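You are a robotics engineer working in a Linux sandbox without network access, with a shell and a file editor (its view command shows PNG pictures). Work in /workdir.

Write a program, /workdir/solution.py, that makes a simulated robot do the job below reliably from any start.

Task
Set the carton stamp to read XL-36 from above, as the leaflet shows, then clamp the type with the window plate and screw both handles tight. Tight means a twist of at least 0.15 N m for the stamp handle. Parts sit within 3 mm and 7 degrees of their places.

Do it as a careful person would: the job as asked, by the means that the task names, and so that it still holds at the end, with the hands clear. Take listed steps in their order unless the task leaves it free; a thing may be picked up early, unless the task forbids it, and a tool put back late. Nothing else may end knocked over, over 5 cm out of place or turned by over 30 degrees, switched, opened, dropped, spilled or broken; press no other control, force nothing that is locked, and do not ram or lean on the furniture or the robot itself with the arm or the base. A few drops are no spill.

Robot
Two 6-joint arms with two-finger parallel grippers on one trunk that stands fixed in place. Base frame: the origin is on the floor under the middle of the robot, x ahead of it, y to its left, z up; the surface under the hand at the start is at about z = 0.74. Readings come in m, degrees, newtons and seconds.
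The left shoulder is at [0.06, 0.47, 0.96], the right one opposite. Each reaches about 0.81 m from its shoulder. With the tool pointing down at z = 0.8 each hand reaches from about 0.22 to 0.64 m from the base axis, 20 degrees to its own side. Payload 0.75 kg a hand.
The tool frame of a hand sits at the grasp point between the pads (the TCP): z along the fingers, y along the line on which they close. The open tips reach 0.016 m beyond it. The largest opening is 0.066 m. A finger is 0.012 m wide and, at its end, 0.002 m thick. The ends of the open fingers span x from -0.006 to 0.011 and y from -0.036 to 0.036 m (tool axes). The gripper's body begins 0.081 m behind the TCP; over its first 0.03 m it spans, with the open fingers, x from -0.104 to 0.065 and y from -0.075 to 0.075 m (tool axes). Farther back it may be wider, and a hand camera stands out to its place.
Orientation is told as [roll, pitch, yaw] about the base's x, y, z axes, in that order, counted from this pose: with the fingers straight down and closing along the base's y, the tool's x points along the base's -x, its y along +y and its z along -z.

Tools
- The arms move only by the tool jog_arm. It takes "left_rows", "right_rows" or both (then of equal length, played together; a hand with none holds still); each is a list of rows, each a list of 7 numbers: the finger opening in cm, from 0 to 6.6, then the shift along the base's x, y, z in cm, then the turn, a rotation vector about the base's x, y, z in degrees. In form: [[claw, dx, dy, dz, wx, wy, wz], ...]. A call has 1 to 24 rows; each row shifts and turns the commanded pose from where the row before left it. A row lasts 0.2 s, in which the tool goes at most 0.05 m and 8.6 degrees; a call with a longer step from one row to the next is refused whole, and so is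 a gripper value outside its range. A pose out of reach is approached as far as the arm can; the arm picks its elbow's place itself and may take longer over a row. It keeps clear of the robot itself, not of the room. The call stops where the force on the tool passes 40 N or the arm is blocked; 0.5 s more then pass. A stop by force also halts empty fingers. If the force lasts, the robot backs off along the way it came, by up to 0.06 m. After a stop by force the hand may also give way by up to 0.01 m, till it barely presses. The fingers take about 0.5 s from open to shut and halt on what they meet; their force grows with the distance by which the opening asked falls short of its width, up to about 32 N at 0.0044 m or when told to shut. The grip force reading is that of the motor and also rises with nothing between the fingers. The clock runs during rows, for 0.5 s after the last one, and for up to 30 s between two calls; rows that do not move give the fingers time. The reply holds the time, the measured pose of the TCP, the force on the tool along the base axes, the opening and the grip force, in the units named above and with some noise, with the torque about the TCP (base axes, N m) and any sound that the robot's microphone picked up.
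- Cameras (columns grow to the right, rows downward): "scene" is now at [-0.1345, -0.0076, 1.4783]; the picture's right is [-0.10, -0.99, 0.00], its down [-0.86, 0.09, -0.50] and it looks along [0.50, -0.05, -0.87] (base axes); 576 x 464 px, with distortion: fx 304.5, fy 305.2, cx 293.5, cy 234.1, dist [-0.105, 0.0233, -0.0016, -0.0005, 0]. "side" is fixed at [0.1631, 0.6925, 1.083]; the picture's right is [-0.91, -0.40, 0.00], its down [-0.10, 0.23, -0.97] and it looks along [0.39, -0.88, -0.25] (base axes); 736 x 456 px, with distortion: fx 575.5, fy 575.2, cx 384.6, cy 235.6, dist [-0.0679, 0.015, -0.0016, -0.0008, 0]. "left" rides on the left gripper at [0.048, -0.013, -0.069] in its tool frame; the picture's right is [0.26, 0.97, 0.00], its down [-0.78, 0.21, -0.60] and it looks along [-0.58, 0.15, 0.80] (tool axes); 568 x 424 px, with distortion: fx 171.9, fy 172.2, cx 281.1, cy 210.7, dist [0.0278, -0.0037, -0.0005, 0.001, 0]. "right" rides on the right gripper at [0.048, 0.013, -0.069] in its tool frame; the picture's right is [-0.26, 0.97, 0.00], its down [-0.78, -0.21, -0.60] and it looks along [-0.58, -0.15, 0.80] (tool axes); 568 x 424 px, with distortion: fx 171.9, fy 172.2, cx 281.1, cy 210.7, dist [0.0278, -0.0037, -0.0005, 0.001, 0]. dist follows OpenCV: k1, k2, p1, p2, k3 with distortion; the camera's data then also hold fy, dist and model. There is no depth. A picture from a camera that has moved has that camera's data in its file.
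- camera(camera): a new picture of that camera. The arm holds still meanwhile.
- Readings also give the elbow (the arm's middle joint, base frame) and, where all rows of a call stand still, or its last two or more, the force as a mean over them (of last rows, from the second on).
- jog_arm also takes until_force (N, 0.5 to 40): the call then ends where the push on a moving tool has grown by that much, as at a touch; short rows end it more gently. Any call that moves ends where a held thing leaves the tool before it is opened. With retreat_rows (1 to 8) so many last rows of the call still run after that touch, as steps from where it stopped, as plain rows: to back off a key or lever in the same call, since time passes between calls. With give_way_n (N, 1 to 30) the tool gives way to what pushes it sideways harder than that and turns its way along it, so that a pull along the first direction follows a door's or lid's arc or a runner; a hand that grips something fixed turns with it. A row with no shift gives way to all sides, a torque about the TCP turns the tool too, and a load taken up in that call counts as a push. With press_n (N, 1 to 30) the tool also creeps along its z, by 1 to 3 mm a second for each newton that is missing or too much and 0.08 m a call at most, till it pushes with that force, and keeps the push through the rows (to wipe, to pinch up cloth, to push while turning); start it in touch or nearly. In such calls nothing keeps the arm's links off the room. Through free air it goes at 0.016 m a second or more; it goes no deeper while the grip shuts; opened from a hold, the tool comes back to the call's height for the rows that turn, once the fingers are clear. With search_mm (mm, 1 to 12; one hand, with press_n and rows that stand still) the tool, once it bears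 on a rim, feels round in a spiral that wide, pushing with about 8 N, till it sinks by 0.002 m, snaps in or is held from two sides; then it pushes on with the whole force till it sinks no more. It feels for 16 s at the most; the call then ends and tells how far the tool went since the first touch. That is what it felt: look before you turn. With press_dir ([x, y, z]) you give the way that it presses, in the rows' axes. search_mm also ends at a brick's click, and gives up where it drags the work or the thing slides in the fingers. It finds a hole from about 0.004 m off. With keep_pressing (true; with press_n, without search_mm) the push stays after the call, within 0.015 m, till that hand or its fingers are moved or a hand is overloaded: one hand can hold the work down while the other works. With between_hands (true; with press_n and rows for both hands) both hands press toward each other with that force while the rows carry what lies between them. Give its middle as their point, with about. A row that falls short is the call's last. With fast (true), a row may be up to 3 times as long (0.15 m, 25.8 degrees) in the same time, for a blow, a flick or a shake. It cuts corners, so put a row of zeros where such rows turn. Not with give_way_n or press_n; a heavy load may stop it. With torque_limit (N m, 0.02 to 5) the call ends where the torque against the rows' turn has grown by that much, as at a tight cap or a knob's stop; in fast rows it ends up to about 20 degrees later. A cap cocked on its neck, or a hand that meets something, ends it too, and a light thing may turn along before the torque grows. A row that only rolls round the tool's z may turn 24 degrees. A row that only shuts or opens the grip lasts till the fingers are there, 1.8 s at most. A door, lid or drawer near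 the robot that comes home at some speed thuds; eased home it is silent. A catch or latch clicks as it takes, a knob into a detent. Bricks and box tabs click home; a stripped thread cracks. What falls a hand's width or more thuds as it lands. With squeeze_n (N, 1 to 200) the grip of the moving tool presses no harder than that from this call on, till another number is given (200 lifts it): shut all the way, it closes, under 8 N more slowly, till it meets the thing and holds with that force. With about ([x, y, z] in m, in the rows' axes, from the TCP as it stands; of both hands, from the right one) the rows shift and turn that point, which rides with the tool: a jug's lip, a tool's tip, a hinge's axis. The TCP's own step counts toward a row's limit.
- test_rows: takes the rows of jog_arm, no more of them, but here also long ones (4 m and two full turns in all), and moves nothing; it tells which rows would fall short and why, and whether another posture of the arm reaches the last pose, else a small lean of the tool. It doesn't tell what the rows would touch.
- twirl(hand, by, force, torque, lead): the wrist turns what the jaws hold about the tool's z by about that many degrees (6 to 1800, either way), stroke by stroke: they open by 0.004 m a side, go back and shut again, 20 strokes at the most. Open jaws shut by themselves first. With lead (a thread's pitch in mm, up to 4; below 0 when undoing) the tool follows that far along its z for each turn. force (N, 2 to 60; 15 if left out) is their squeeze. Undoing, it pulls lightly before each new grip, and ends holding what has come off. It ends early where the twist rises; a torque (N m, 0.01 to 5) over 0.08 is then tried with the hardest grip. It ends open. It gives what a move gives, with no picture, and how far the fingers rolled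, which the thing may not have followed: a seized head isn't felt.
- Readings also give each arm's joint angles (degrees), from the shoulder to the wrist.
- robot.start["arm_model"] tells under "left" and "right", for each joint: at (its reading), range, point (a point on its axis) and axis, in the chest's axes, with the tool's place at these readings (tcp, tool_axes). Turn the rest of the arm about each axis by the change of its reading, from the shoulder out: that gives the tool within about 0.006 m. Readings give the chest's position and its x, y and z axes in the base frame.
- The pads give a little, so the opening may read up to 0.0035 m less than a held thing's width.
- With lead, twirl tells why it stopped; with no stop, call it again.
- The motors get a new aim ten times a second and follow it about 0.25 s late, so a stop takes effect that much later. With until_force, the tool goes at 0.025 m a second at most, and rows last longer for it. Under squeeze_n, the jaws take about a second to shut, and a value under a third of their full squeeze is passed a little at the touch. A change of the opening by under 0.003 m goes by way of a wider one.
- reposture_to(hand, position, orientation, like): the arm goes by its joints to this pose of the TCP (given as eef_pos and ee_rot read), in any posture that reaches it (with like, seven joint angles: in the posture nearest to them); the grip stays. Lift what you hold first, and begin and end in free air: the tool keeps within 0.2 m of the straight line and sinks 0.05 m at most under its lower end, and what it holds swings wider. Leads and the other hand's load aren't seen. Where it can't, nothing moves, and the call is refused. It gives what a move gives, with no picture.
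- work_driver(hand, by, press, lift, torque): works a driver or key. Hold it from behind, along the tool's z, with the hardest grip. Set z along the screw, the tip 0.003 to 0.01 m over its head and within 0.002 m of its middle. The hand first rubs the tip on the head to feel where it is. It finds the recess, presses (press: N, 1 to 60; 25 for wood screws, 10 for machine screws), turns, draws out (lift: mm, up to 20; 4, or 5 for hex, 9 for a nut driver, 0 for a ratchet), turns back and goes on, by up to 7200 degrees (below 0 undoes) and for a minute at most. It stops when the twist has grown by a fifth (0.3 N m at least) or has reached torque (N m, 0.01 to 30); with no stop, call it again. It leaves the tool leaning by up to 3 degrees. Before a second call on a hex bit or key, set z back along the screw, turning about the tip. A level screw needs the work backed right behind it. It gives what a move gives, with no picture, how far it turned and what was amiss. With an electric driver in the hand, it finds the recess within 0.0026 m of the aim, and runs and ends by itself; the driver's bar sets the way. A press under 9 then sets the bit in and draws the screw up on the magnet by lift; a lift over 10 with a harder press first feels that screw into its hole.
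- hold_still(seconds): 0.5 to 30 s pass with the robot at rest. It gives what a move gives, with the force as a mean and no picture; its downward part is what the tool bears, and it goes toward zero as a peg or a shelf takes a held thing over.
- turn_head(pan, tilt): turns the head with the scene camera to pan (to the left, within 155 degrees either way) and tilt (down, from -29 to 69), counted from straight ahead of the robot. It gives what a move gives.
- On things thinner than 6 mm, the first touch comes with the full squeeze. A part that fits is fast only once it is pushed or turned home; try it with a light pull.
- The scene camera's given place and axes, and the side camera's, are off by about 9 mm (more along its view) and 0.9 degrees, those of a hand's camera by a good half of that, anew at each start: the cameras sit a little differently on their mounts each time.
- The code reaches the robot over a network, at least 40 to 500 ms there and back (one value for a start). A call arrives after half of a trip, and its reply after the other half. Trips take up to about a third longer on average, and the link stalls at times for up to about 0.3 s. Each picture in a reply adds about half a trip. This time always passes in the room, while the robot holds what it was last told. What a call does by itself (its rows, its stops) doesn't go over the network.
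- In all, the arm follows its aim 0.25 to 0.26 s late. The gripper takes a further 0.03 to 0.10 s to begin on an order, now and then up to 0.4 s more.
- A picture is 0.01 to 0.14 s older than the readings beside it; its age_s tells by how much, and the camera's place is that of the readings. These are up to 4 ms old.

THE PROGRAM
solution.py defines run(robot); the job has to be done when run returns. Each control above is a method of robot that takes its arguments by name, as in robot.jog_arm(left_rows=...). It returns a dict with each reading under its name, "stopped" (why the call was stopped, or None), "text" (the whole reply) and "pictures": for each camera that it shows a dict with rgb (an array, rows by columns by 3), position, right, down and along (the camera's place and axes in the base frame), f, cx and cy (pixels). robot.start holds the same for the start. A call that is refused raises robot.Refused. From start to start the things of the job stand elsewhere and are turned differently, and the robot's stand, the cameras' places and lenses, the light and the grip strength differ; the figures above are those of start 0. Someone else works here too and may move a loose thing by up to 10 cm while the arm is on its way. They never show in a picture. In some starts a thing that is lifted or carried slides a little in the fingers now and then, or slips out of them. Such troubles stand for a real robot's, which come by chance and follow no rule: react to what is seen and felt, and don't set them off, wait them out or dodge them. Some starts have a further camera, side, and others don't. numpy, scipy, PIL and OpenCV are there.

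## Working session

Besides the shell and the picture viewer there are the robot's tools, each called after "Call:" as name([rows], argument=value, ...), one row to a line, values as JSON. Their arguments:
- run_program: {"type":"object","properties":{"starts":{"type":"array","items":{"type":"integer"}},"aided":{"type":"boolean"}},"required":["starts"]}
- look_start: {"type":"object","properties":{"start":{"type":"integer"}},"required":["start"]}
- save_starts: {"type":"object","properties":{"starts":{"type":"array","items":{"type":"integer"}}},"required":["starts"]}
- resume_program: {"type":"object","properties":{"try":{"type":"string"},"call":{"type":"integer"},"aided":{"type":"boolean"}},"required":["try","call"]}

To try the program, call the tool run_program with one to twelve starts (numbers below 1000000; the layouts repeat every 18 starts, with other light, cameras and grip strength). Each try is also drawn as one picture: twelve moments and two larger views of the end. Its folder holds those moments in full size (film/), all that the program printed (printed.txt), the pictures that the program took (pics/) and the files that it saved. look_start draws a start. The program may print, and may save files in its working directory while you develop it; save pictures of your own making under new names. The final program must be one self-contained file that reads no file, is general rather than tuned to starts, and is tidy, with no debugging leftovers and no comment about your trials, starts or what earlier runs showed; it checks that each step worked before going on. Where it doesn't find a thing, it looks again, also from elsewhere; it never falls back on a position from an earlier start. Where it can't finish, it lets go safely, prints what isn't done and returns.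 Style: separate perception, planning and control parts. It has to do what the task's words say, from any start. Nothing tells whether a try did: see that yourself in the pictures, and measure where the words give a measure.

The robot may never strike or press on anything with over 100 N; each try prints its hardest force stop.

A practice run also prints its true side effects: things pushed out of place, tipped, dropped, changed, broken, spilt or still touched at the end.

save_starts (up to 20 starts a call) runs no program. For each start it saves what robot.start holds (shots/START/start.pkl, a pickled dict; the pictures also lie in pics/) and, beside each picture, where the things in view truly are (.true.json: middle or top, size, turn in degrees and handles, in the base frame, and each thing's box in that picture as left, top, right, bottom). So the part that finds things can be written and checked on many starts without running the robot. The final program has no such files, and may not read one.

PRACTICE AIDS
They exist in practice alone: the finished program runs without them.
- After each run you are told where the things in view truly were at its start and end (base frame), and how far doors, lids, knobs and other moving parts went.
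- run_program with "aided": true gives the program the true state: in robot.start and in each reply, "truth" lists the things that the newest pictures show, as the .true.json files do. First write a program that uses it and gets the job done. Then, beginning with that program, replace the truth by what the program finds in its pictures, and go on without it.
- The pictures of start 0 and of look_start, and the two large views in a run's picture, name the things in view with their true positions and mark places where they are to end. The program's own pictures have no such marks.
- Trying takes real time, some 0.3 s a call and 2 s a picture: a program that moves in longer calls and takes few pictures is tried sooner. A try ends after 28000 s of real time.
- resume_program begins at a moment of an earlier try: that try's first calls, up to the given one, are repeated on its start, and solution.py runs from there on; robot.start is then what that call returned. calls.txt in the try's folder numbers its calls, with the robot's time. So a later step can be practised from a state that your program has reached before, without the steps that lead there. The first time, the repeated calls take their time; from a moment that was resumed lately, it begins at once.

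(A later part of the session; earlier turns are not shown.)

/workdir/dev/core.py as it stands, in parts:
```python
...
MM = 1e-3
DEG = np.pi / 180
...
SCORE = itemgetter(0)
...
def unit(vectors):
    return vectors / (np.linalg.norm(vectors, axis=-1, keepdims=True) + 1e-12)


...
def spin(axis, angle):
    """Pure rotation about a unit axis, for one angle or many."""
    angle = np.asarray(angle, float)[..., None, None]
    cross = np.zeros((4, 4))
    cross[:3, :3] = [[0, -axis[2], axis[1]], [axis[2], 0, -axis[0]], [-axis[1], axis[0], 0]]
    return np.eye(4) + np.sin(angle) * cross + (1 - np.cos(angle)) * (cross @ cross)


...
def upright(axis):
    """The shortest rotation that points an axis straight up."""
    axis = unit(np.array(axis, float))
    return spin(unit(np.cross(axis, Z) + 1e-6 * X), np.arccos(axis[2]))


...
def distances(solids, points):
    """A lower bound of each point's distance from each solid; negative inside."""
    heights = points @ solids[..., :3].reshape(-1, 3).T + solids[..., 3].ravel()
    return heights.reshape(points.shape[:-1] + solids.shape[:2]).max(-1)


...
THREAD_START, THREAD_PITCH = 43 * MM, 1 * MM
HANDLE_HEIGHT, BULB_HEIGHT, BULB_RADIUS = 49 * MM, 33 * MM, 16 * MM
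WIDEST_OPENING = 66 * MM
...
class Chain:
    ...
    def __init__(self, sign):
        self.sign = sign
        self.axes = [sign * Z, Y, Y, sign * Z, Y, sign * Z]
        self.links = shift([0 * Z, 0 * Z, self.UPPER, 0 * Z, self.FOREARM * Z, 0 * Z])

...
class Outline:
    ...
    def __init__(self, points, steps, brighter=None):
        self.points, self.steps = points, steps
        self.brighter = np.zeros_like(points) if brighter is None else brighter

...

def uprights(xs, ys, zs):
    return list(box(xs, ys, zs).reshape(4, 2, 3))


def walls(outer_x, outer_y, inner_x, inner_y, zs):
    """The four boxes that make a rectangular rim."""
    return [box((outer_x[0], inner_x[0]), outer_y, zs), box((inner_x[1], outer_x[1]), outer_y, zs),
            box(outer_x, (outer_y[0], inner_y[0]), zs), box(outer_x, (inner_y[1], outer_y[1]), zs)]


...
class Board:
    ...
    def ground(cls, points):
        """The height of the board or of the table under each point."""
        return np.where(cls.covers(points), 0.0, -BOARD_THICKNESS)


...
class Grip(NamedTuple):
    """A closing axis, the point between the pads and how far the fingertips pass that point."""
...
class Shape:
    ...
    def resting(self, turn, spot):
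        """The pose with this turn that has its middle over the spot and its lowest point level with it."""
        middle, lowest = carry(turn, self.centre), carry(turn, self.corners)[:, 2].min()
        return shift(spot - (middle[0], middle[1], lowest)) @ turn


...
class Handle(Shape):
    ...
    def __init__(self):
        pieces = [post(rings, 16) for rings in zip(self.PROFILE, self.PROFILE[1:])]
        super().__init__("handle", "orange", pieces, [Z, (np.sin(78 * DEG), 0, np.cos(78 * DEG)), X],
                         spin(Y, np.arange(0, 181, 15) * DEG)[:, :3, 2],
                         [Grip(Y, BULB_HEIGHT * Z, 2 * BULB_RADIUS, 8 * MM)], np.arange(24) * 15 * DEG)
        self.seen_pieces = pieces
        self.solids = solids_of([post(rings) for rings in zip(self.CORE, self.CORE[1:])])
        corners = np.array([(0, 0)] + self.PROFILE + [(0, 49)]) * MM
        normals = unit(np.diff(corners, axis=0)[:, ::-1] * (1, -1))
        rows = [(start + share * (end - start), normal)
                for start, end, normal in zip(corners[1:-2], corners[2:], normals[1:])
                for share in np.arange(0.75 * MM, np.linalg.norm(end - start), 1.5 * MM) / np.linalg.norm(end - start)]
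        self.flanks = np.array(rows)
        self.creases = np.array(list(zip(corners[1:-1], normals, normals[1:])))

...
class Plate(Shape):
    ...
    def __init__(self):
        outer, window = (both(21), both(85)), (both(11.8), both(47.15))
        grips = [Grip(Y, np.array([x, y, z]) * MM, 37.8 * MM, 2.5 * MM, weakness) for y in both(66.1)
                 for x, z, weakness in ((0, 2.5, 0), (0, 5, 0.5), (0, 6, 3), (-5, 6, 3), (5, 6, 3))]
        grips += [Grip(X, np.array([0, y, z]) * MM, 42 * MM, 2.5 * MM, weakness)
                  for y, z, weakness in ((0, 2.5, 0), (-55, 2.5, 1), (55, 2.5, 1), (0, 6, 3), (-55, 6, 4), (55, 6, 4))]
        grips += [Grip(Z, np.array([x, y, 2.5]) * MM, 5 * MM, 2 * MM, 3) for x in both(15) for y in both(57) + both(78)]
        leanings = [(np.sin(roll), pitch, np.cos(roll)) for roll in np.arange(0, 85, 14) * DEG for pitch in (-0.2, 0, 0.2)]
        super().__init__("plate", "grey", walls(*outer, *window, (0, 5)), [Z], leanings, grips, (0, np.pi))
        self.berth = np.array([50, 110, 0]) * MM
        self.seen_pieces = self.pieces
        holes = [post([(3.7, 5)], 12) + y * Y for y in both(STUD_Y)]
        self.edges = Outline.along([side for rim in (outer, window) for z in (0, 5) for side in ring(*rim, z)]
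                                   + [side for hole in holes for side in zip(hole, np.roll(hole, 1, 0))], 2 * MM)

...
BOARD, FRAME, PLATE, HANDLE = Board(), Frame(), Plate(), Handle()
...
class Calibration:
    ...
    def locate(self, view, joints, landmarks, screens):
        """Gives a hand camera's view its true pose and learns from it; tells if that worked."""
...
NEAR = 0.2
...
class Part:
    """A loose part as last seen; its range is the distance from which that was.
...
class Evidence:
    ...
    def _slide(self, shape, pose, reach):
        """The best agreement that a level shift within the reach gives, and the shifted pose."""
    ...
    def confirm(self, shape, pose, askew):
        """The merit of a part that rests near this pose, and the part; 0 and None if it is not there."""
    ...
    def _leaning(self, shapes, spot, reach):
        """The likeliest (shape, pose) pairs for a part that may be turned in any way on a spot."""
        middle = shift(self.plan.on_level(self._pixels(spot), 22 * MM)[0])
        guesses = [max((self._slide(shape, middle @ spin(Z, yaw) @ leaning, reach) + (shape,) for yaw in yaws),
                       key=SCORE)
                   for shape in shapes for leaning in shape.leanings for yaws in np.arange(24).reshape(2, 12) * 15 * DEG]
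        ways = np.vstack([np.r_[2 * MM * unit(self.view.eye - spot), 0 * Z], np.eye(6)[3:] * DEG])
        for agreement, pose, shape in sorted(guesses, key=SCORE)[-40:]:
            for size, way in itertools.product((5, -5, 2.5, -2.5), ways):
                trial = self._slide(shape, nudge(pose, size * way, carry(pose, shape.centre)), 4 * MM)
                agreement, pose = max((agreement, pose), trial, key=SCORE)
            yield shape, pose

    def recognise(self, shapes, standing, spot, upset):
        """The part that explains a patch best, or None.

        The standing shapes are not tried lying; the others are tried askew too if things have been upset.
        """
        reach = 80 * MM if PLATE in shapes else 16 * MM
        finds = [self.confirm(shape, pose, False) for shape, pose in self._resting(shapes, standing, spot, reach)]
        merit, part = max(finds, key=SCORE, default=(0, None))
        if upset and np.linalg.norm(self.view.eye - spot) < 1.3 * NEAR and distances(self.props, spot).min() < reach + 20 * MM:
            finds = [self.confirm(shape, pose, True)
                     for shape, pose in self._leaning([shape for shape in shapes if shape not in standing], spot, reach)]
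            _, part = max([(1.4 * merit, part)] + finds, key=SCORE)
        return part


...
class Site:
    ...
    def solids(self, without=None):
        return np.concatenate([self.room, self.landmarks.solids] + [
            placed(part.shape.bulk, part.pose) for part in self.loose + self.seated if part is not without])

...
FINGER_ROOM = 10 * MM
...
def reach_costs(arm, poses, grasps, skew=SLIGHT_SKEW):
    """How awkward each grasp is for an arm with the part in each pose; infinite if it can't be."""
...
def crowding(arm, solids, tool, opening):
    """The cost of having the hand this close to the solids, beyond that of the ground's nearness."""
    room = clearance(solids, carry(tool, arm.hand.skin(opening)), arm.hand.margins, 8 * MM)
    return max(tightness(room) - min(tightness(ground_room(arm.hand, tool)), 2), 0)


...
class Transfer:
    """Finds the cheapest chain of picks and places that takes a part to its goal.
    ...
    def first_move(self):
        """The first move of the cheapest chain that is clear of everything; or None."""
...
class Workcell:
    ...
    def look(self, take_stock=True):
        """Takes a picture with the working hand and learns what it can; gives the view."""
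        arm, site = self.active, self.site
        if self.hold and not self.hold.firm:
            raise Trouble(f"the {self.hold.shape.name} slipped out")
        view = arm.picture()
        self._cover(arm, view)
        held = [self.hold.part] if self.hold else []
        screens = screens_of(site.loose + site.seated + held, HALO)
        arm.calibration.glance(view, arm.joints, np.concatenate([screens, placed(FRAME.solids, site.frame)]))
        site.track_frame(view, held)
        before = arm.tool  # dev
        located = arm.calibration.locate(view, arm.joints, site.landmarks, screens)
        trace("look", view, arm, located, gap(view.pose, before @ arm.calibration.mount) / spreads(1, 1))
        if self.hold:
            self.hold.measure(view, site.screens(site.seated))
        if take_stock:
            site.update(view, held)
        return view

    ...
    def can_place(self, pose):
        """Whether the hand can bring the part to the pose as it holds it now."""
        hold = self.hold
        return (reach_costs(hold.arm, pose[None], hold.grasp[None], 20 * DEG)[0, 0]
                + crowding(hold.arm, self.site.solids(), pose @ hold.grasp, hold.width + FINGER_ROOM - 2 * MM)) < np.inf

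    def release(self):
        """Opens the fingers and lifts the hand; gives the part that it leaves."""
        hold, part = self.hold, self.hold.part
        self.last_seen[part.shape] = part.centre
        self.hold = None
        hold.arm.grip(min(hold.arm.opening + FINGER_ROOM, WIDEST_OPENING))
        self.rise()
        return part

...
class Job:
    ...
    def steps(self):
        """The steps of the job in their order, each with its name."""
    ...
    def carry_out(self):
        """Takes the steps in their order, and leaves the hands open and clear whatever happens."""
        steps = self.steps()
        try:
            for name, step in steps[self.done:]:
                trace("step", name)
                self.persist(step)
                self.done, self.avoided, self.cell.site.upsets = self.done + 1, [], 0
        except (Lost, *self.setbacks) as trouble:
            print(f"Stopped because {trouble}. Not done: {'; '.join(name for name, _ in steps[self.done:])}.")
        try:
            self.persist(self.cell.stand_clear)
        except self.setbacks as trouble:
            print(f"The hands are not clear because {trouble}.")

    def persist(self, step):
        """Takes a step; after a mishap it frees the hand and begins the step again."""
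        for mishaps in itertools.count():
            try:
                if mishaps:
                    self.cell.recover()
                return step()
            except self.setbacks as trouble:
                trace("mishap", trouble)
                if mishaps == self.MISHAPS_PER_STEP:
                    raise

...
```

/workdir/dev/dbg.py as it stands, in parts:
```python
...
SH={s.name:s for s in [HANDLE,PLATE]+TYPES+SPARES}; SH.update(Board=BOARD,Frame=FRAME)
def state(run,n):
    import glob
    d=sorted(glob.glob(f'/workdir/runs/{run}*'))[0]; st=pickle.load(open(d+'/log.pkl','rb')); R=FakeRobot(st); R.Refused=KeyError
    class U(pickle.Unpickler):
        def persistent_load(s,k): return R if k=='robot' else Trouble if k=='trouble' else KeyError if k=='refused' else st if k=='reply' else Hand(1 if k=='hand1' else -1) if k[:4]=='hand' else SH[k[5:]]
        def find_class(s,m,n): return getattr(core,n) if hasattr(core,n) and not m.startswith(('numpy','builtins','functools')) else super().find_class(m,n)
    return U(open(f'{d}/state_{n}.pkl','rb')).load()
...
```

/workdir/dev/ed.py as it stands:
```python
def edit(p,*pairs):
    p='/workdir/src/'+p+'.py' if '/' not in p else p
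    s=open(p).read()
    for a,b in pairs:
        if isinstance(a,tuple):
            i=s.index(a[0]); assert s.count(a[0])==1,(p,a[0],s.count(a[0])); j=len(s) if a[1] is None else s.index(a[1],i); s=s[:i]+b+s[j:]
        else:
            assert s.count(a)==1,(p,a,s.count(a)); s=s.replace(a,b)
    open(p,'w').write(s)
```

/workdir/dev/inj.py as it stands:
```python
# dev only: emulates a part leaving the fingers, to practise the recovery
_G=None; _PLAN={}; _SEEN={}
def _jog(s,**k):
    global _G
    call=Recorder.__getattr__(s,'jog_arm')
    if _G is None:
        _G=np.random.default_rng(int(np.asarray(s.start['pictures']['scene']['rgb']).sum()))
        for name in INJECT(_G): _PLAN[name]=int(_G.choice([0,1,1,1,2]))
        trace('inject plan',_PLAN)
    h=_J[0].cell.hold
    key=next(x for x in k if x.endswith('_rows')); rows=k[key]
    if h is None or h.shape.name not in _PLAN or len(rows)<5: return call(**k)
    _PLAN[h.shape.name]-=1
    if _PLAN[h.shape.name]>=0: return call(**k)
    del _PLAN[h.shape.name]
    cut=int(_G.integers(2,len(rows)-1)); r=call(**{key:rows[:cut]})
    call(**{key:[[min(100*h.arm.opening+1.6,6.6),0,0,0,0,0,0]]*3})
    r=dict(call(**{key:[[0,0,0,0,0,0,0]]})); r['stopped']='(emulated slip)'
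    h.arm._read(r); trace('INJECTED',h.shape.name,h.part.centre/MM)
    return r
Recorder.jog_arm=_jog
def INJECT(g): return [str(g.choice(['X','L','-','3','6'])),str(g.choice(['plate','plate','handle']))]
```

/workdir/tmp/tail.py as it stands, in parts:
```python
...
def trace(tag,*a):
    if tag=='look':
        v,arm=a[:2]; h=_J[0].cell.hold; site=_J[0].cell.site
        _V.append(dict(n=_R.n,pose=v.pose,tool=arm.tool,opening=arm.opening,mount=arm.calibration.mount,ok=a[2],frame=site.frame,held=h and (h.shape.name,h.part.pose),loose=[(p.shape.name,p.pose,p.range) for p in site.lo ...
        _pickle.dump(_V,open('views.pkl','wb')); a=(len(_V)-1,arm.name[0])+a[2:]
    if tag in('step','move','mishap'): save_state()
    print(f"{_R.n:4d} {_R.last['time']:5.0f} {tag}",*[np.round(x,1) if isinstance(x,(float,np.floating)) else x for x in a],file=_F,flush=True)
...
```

View /workdir/tmp/c.png

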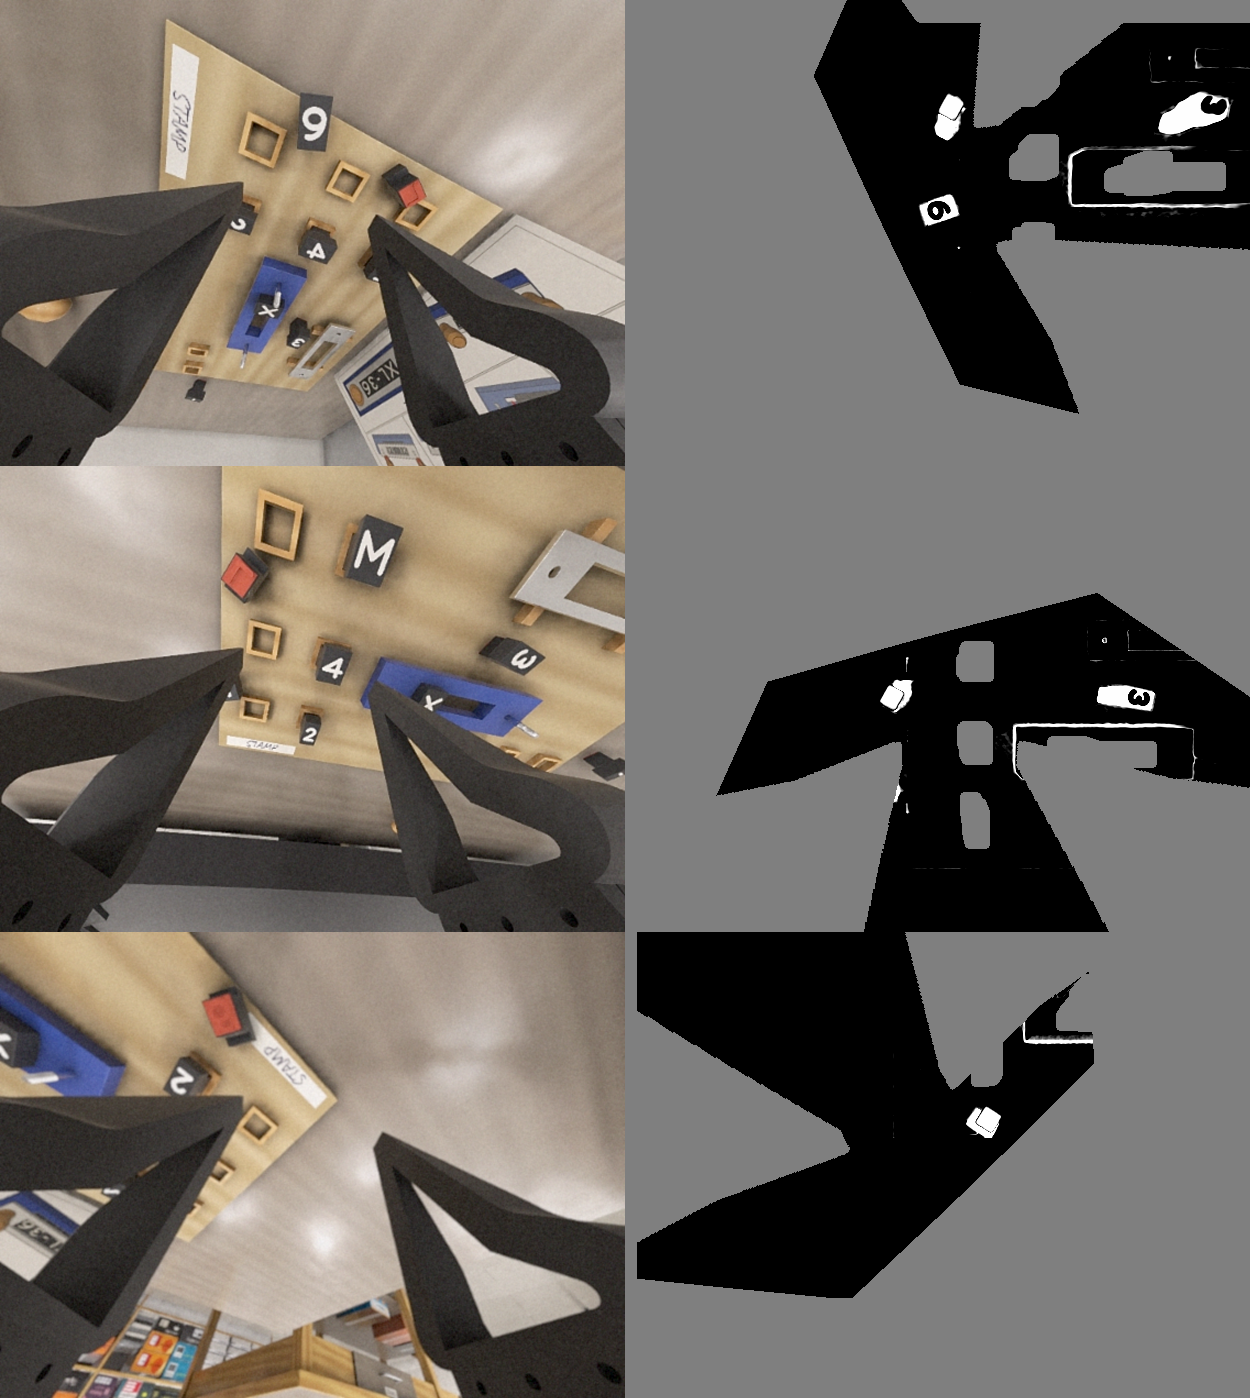

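```bash
cd /workdir; ls tmp/*.py | tr '\n' ' '; cat tmp/k4.py; grep -l "survey()" tmp/*.py dev/*.py
```

```text
tmp/an1.py tmp/an2.py tmp/an3.py tmp/an4.py tmp/an5.py tmp/an6.py tmp/an7.py tmp/an8.py tmp/b1.py tmp/b2.py tmp/c1.py tmp/c2.py tmp/c3.py tmp/c4.py tmp/c5.py tmp/c6.py tmp/c7.py tmp/c8.py tmp/c9.py tmp/core_old.py tmp/d0.py tmp/d1.py tmp/d10.py tmp/d2.py tmp/d3.py tmp/d4.py tmp/d5.py tmp/d6.py tmp/d7.py tmp/d8.py tmp/d9.py tmp/e.py tmp/f1.py tmp/f2.py tmp/f3.py tmp/f4.py tmp/f5.py tmp/f6.py tmp/f7.py tmp/f8.py tmp/g1.py tmp/geo1.py tmp/geo2.py tmp/geo3.py tmp/geo4.py tmp/geo5.py tmp/geo6.py tmp/geo7.py tmp/geo8.py tmp/h1.py tmp/h2.py tmp/h3.py tmp/h4.py tmp/j1.py tmp/k0.py tmp/k1.py tmp/k2.py tmp/k3.py tmp/k4.py tmp/k5.py tmp/l1.py tmp/lay.py tmp/m1.py tmp/m2.py tmp/m3.py tmp/m4.py tmp/m5.py tmp/m6.py tmp/n1.py tmp/p0.py tmp/p1.py tmp/p2.py tmp/q1.py tmp/q2.py tmp/r1.py tmp/s7.py tmp/s8.py tmp/t1.py tmp/t2.py tmp/t3.py tmp/tail.py tmp/u1.py tmp/w1.py tmp/w2.py tmp/w3.py tmp/w4.py import sys,glob; sys.path.insert(0,'/workdir/dev')
from dbg import *
np.set_printoptions(precision=1)
job=state('029_start205',198); cell=job.cell; site=cell.site; cell.hold=None; site.upset=site.wanders=False
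for p in site.loose+site.seated: p.askew=False
def plate(c,roll,pitch=0,yaw=0): return shift(np.array(c)*MM)@spin(Z,yaw*DEG)@spin(X,pitch*DEG)@spin(Y,roll*DEG)@shift(-PLATE.centre)
for name,pose,askew in [('rests',plate((120,-70,12.5),0),0),('205',plate((30,11,18),52),1),('40',plate((33,-15,15.4),40),1),('27',plate((44,-25,11.8),27),1),('flat',plate((55,-30,2.5),0),0),('flat yaw',plate((57,-30,2.5),0,0,4),0),
    ('on rest',plate((74,-40,8),-15),1),('one rest',plate((105,-25,10),0,5),1),('studs',plate((4,-3,51.5),0),1),('stud in window',plate((3,-25,42),0,5),1),('near side',plate((-30,-5,18),-52),1),('table',plate((-200,0,-8.5),0),0),('steep',plate((33,0,20.5),70),1)]:
    part=Part(PLATE,pose,.1,bool(askew)); site.loose.append(part); t=time.time()
    T=Transfer(cell.arms,site,part,shift(35*MM*Z)); m=T.first_move(); site.loose.remove(part)
    if not m: print(name,'NONE %.1fs'%(time.time()-t),len(T.poses)); continue
    print(name,'%.1fs'%(time.time()-t),len(T.poses),end=' ')
    for s,a,g in T.found:
        gr=T.grips[a%len(T.grasps)]; tool=T.poses[s]@T.grasps[a%len(T.grasps)]
        print('|','lr'[a//len(T.grasps)],'xyz'[gr.axis.argmax()],gr.point/MM,'z',tool[:3,2],'cost %.1f %.1f'%(T.costs[s,a],T.costs[g,a]),'->',T.kinds[g],T.poses[g][:2,3]/MM,end=' ')
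    print()
tmp/d1.py
tmp/d10.py
tmp/d2.py
tmp/d3.py
tmp/d4.py
tmp/d5.py
tmp/d6.py
tmp/d7.py
tmp/d8.py
tmp/d9.py
dev/dbg.py
```

```bash
cd /workdir
cat > tmp/k6.py <<'EOF'
import sys,glob,os; sys.path.insert(0,'/workdir/dev')
from dbg import *
np.set_printoptions(precision=1)
d=glob.glob('/workdir/runs/030_start303')[0]; ns=sorted(int(os.path.basename(f)[6:-4]) for f in glob.glob(d+'/state_*.pkl'))
job=state('030_start303',ns[-1]); cell=job.cell; site=cell.site; cell.hold=None; site.upsets=0
print([(p.shape.name,p.centre/MM) for p in site.loose])
for sh,c,yaw in [('L',(61,223),30),('6',(-124,141),10),('6',(-124,141),70),('X',(-70,0),40),('3',(-200,-60),100),('-',(60,-20),0),('-',(-80,-80),45),('X',(60,60),80)]:
    S=SH[sh]; sp=np.r_[c,0]*MM; sp[2]=BOARD.ground(sp); pose=S.resting(spin(Z,yaw*DEG)@upright(-Z),sp)
    part=Part(S,pose,.1); site.loose.append(part); t=time.time()
    T=Transfer(cell.arms,site,part,spin(Z,-np.pi/2)); m=T.first_move(); site.loose.remove(part)
    if not m: print(sh,c,'NONE %.1fs'%(time.time()-t),len(T.poses)); continue
    print(sh,c,'%.1fs'%(time.time()-t),len(T.poses),end=' ')
    for s,a,g in T.found:
        gr=T.grips[a%len(T.grasps)]; tool=T.poses[s]@T.grasps[a%len(T.grasps)]
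        print('|','lr'[a//len(T.grasps)],'xyz'[gr.axis.argmax()],'cost %.1f %.1f'%(T.costs[s,a],T.costs[g,a]),'->',T.kinds[g],T.poses[g][:2,3]/MM,'up %.1f'%T.poses[g][2,2],end=' ')
    print()
EOF
python tmp/k6.py; cat tmp/d10.py
```

```text
[('6', array([-34.7, 233.9,  15.7])), ('3', array([ 60.1, -14.1,  15.7])), ('plate', array([120.6, -69.6,  12.4])), ('handle', array([-258.1,  -93.7,    5. ])), ('handle', array([-137.5, -209.6,   24.5])), ('-', array([ -44. , -292.3,    4.9]))]
L (61, 223) 2.1s 3004 | l y cost 6.4 1.6 -> stop [-56.1 308. ] up 0.0 | l y cost 0.9 1.2 -> stop [-70.  75.] up 1.0 | r y cost 0.2 2.2 -> goal [0. 0.] up 1.0 
6 (-124, 141) 1.7s 3004 | l y cost 1.3 1.0 -> stop [-172.7  131.3] up 0.0 | l y cost 1.4 0.6 -> stop [-70.  30.] up 1.0 | r y cost 0.1 2.2 -> goal [0. 0.] up 1.0 
6 (-124, 141) 1.6s 3004 | l y cost 1.0 1.4 -> stop [-188.1  149.5] up 0.0 | l y cost 1.4 0.6 -> stop [-70.  30.] up 1.0 | r y cost 0.1 2.2 -> goal [0. 0.] up 1.0 
X (-70, 0) 1.3s 2861 | r y cost 2.7 0.7 -> stop [-65.9  14.5] up 0.0 | l y cost 1.3 0.6 -> stop [-70. -15.] up 1.0 | r y cost 0.1 2.2 -> goal [0. 0.] up 1.0 
3 (-200, -60) 4.0s 3004 | r y cost 2.9 0.9 -> stop [-184.   14.] up 0.0 | l y cost 0.9 1.1 -> stop [-70. -15.] up 1.0 | r y cost 0.1 2.2 -> goal [0. 0.] up 1.0 
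- (60, -20) 2.4s 3041 | r y cost 26.4 1.7 -> stop [-70. -31.] up 0.0 | l y cost 1.1 2.0 -> stop [-70. -15.] up 1.0 | r y cost 0.1 2.2 -> goal [0. 0.] up 1.0 
- (-80, -80) 1.9s 3041 | r y cost 5.6 1.7 -> stop [-70. -31.] up 0.0 | l y cost 1.1 2.0 -> stop [-70. -60.] up 1.0 | r y cost 0.1 2.2 -> goal [0. 0.] up 1.0 
X (60, 60) 2.1s 2861 | l y cost 25.0 3.1 -> stop [-85.5  70.9] up 0.0 | l z cost 0.0 0.0 -> stop [-54.5  70.9] up 0.0 | l y cost 0.9 0.8 -> stop [-70.  30.] up 1.0 | r y cost 0.1 2.2 -> goal [0. 0.] up 1.0 
import sys; sys.path.insert(0,'dev')
from dbg import *
V=list(survey()); ims=[]
for i in (0,28,36,50):
    v=V[i]; im=canvas(v,1,.6); h=Hand(1); v.free[:]=1
    v.cover([carry(invert(v.d['mount']),p) for p in h.in_sight(v.d['opening'])])
    im[cv2.Canny(v.free*255,50,100)>0]=(0,255,0); ims.append(im)
sheet(ims,2)
```

```bash
cd /workdir; python build.py final; awk 'length>118 {print FILENAME": "FNR": "length": "$0}' solution.py; wc solution.py; cat > tmp/unused.py <<'EOF'
import ast,re,collections
s=open('/workdir/solution.py').read(); t=ast.parse(s)
words=collections.Counter(re.findall(r'[A-Za-z_][A-Za-z_0-9]*',s))
names=set()
for n in ast.walk(t):
    if isinstance(n,(ast.FunctionDef,ast.ClassDef)): names.add(n.name)
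    if isinstance(n,ast.Name) and isinstance(n.ctx,ast.Store): names.add(n.id)
    if isinstance(n,ast.Attribute) and isinstance(n.ctx,ast.Store): names.add(n.attr)
    if isinstance(n,ast.arg): names.add(n.arg)
    if isinstance(n,ast.alias): names.add(n.asname or n.name)
loads=collections.Counter()
for n in ast.walk(t):
    if isinstance(n,ast.Name) and isinstance(n.ctx,ast.Load): loads[n.id]+=1
    if isinstance(n,ast.Attribute) and isinstance(n.ctx,ast.Load): loads[n.attr]+=1
print('never loaded',sorted(n for n in names if not loads[n]))
for f in ast.walk(t):
    if isinstance(f,ast.FunctionDef):
        st={n.id for n in ast.walk(f) if isinstance(n,ast.Name) and isinstance(n.ctx,ast.Store)}|{a.arg for a in f.args.args}
        ld={n.id for n in ast.walk(f) if isinstance(n,ast.Name) and isinstance(n.ctx,ast.Load)}
        u=st-ld-{'_','self'}
        if u: print(f.name,u)
EOF
python tmp/unused.py; sed -n 298,341p src/c_vision.py; cat build.py
```

```text
solution.py: 549: 119:                 for share in np.arange(0.75 * MM, np.linalg.norm(end - start), 1.5 * MM) / np.linalg.norm(end - start)]
solution.py: 577: 119:                   for y, z, weakness in ((0, 2.5, 0), (-55, 2.5, 1), (55, 2.5, 1), (0, 6, 3), (-55, 6, 4), (55, 6, 4))]
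solution.py: 578: 120:         grips += [Grip(Z, np.array([x, y, 2.5]) * MM, 5 * MM, 2 * MM, 3) for x in both(15) for y in both(57) + both(78)]
solution.py: 579: 123:         leanings = [(np.sin(roll), pitch, np.cos(roll)) for roll in np.arange(0, 85, 14) * DEG for pitch in (-0.2, 0, 0.2)]
solution.py: 1106: 119:         window = cv2.getRectSubPix(self.maps[shape.colour], tuple(np.add(stamp.shape[::-1], 2 * steps)), tuple(middle))
solution.py: 1145: 122:         return abs(distances(self.props, points).min()) < 4 * MM and (points[:, 2] - BOARD.ground(points)).min() > -4 * MM
solution.py: 1178: 121:                    for shape in shapes for leaning in shape.leanings for yaws in np.arange(24).reshape(2, 12) * 15 * DEG]
solution.py: 1194: 127:         if upset and np.linalg.norm(self.view.eye - spot) < 1.3 * NEAR and distances(self.props, spot).min() < reach + 20 * MM:
solution.py: 1196: 121:                      for shape, pose in self._leaning([shape for shape in shapes if shape not in standing], spot, reach)]
solution.py: 2093: 120:                 + crowding(hold.arm, self.site.solids(), pose @ hold.grasp, hold.width + FINGER_ROOM - 2 * MM)) < np.inf
  2424  14379 120408 solution.py
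never loaded ['HANDLE_HEIGHT', '_', '__add__', '__getitem__', 'run', 'uprights']
outline {'eye'}
outline {'eye'}
outline {'eye'}
look {'located'}
    def _expect(self, view, joints):
        """Gives a view the pose that the joints tell; returns the doubt about it."""
        view.pose, slope = self._camera(joints)
        return 2 * slope @ self.covariance @ slope.T + np.diag(spreads(1, 0.2) ** 2)

    @staticmethod
    def _fit_near(landmarks, view, doubt, screens):
        """The fit of fixed things to a view whose pose is known to within a few millimetres."""
        fit = Fit(landmarks, np.eye(4), [view], doubt, (3, 3, 2, 1.5), screens, view.eye)
        if fit.share > 0.88:
            return fit
        aside = max((Fit(landmarks, shift(4 * MM * way), [view], doubt + np.diag(spreads(4, 0.4) ** 2),
                         (4, 3, 2, 1.5), screens, view.eye, np.eye(4)) for way in (X, -X, Y, -Y)),
                    key=lambda fit: fit.merit)
        return aside if aside.merit > fit.merit + 15 else fit

    def glance(self, view, joints, screens):
        """Gives a hand camera's view a pose that does not rest on where the frame is."""
        fit = self._fit_near(BOARD, view, self._expect(view, joints) / 4, screens)
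        if fit.share > 0.5:
            view.pose = invert(fit.pose) @ view.pose

    def locate(self, view, joints, landmarks, screens):
        """Gives a hand camera's view its true pose and learns from it; tells if that worked."""
        doubt = self._expect(view, joints)
        camera = view.pose
        fit = self._fit_near(landmarks, view, doubt, screens)
        if len(self.sightings) < 3 or (fit.share < 0.65 and fit.expected > 200):
            doubt = doubt + np.diag(spreads(4, 1) ** 2)
            fit = max([fit] + [Fit(landmarks, camera @ invert(guess), [view], 2 * doubt, (6, 4, 3, 3, 2, 1.5),
                                   screens, view.eye, np.eye(4))
                               for guess in [camera] + align_by_colour(view, landmarks, doubt, 10)],
                      key=lambda fit: fit.matched)
        if fit.share < 0.55 or fit.matched < (25 if len(self.sightings) > 2 else 120):
            return False
        view.pose = invert(fit.pose) @ camera
        self.sightings.append((joints, view.pose, blurred(fit.information, self.SCATTER)))
        self._refit()
        return True


def blurred(information, scatter):
    """The information that is left when an independent scatter is added."""
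    return information @ np.linalg.inv(np.eye(6) + np.diag(scatter ** 2) @ information)
import glob,sys,re
text='\n\n\n'.join(open(f).read().strip('\n') for f in sorted(glob.glob('/workdir/src/*.py')))+'\n'
open('/workdir/dev/core.py','w').write(text+'\n\ndef trace(*a): pass\n')
if len(sys.argv)>1 and sys.argv[1]=='final':
    text=''.join(l for l in text.splitlines(True) if not re.match(r'\s*trace\(',l) and not l.rstrip().endswith('# dev'))
    open('/workdir/solution.py','w').write(text)
elif len(sys.argv)>1: open('/workdir/solution.py','w').write(text+'\n\n'+open('/workdir/dev/rec.py').read()+'\n\n'+open(sys.argv[1]).read()+(f'''
def main(robot):
    job=resume('/workdir/runs/{sys.argv[2]}/state_{sys.argv[3]}.pkl'); {sys.argv[4] if len(sys.argv)>4 else 'pass'}
    job.carry_out()
''' if len(sys.argv)>2 else ''))
```

```bash
cd /workdir; cat > tmp/e.py <<'EOF'
import sys; sys.path.insert(0,'/workdir/dev')
from ed import edit
edit('b_models',
('HANDLE_HEIGHT, BULB_HEIGHT, BULB_RADIUS = 49 * MM, 33 * MM, 16 * MM','BULB_HEIGHT, BULB_RADIUS = 33 * MM, 16 * MM'),
(('def uprights(','def walls('),''),
(('        rows = [(start + share * (end - start), normal)','        self.creases ='),
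'''        self.flanks = np.array([(start + way * unit(end - start), normal)
                                for start, end, normal in zip(corners[1:-2], corners[2:], normals[1:])
                                for way in np.arange(0.75 * MM, np.linalg.norm(end - start), 1.5 * MM)])
'''),
(('        grips += [Grip(X, np.array([0, y, z])','        super().__init__("plate"'),
'''        grips += [Grip(X, np.array([0, y, z]) * MM, 42 * MM, 2.5 * MM, weakness + (y != 0))
                  for z, weakness in ((2.5, 0), (6, 3)) for y in (0,) + both(55)]
        grips += [Grip(Z, np.array([x, y, 2.5]) * MM, 5 * MM, 2 * MM, 3)
                  for x in both(15) for y in both(57) + both(78)]
        leanings = [(np.sin(roll), pitch, np.cos(roll))
                    for roll in np.arange(0, 85, 14) * DEG for pitch in (-0.2, 0, 0.2)]
'''))
edit('d_parts',
('''        window = cv2.getRectSubPix(self.maps[shape.colour], tuple(np.add(stamp.shape[::-1], 2 * steps)), tuple(middle))
''','''        size = np.add(stamp.shape[::-1], 2 * steps)
        window = cv2.getRectSubPix(self.maps[shape.colour], tuple(size), tuple(middle))
'''),
('''        return abs(distances(self.props, points).min()) < 4 * MM and (points[:, 2] - BOARD.ground(points)).min() > -4 * MM
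''','''        sunk = (BOARD.ground(points) - points[:, 2]).max()
        return abs(distances(self.props, points).min()) < 4 * MM and sunk < 4 * MM
'''),
(('        guesses = [max((self._slide(shape, middle @','        ways = '),
'''        halves = np.arange(24).reshape(2, 12) * 15 * DEG
        guesses = [max((self._slide(shape, middle @ spin(Z, yaw) @ leaning, reach) + (shape,) for yaw in yaws),
                       key=SCORE) for shape in shapes for leaning in shape.leanings for yaws in halves]
'''),
(('        if upset and np.linalg.norm(self.view.eye - spot)','            _, part = max([(1.4'),
'''        close = np.linalg.norm(self.view.eye - spot) < 1.3 * NEAR
        if upset and close and distances(self.props, spot).min() < reach + 20 * MM:
            fallen = [shape for shape in shapes if shape not in standing]
            finds = [self.confirm(shape, pose, True) for shape, pose in self._leaning(fallen, spot, reach)]
'''))
edit('h_workcell',
(('        hold = self.hold\n        return (reach_costs(','    def release('),
'''        arm, grasp, opening = self.hold.arm, self.hold.grasp, self.hold.width + FINGER_ROOM - 2 * MM
        return np.isfinite(reach_costs(arm, pose[None], grasp[None], 20 * DEG)[0, 0]
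                           + crowding(arm, self.site.solids(), pose @ grasp, opening))

'''),
('''        located = arm.calibration.locate(view, arm.joints, site.landmarks, screens)
        trace("look", view, arm, located, gap''','''        count = len(arm.calibration.sightings)  # dev
        arm.calibration.locate(view, arm.joints, site.landmarks, screens)
        trace("look", view, arm, len(arm.calibration.sightings) > count, gap'''))
edit('i_job',
(('        except (Lost, *self.setbacks) as trouble:','    def persist('),
'''        except Exception as trouble:
            trace("error", __import__("traceback").format_exc()[-1500:])
            print(f"Stopped because {trouble}. Not done: {'; '.join(name for name, _ in steps[self.done:])}.")
        try:
            self.persist(self.cell.stand_clear)
        except self.setbacks as trouble:
            print(f"The hands are not clear because {trouble}.")

'''))
EOF
python tmp/e.py; python build.py final;  python tmp/unused.py; cat dev/t.py dev/inj.py > tmp/tail.py; python build.py tmp/tail.py; python -c "import solution"; cp -r src tmp/src_032
```

```text
never loaded ['_', '__add__', '__getitem__', 'run']
outline {'eye'}
outline {'eye'}
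outline {'eye'}
```

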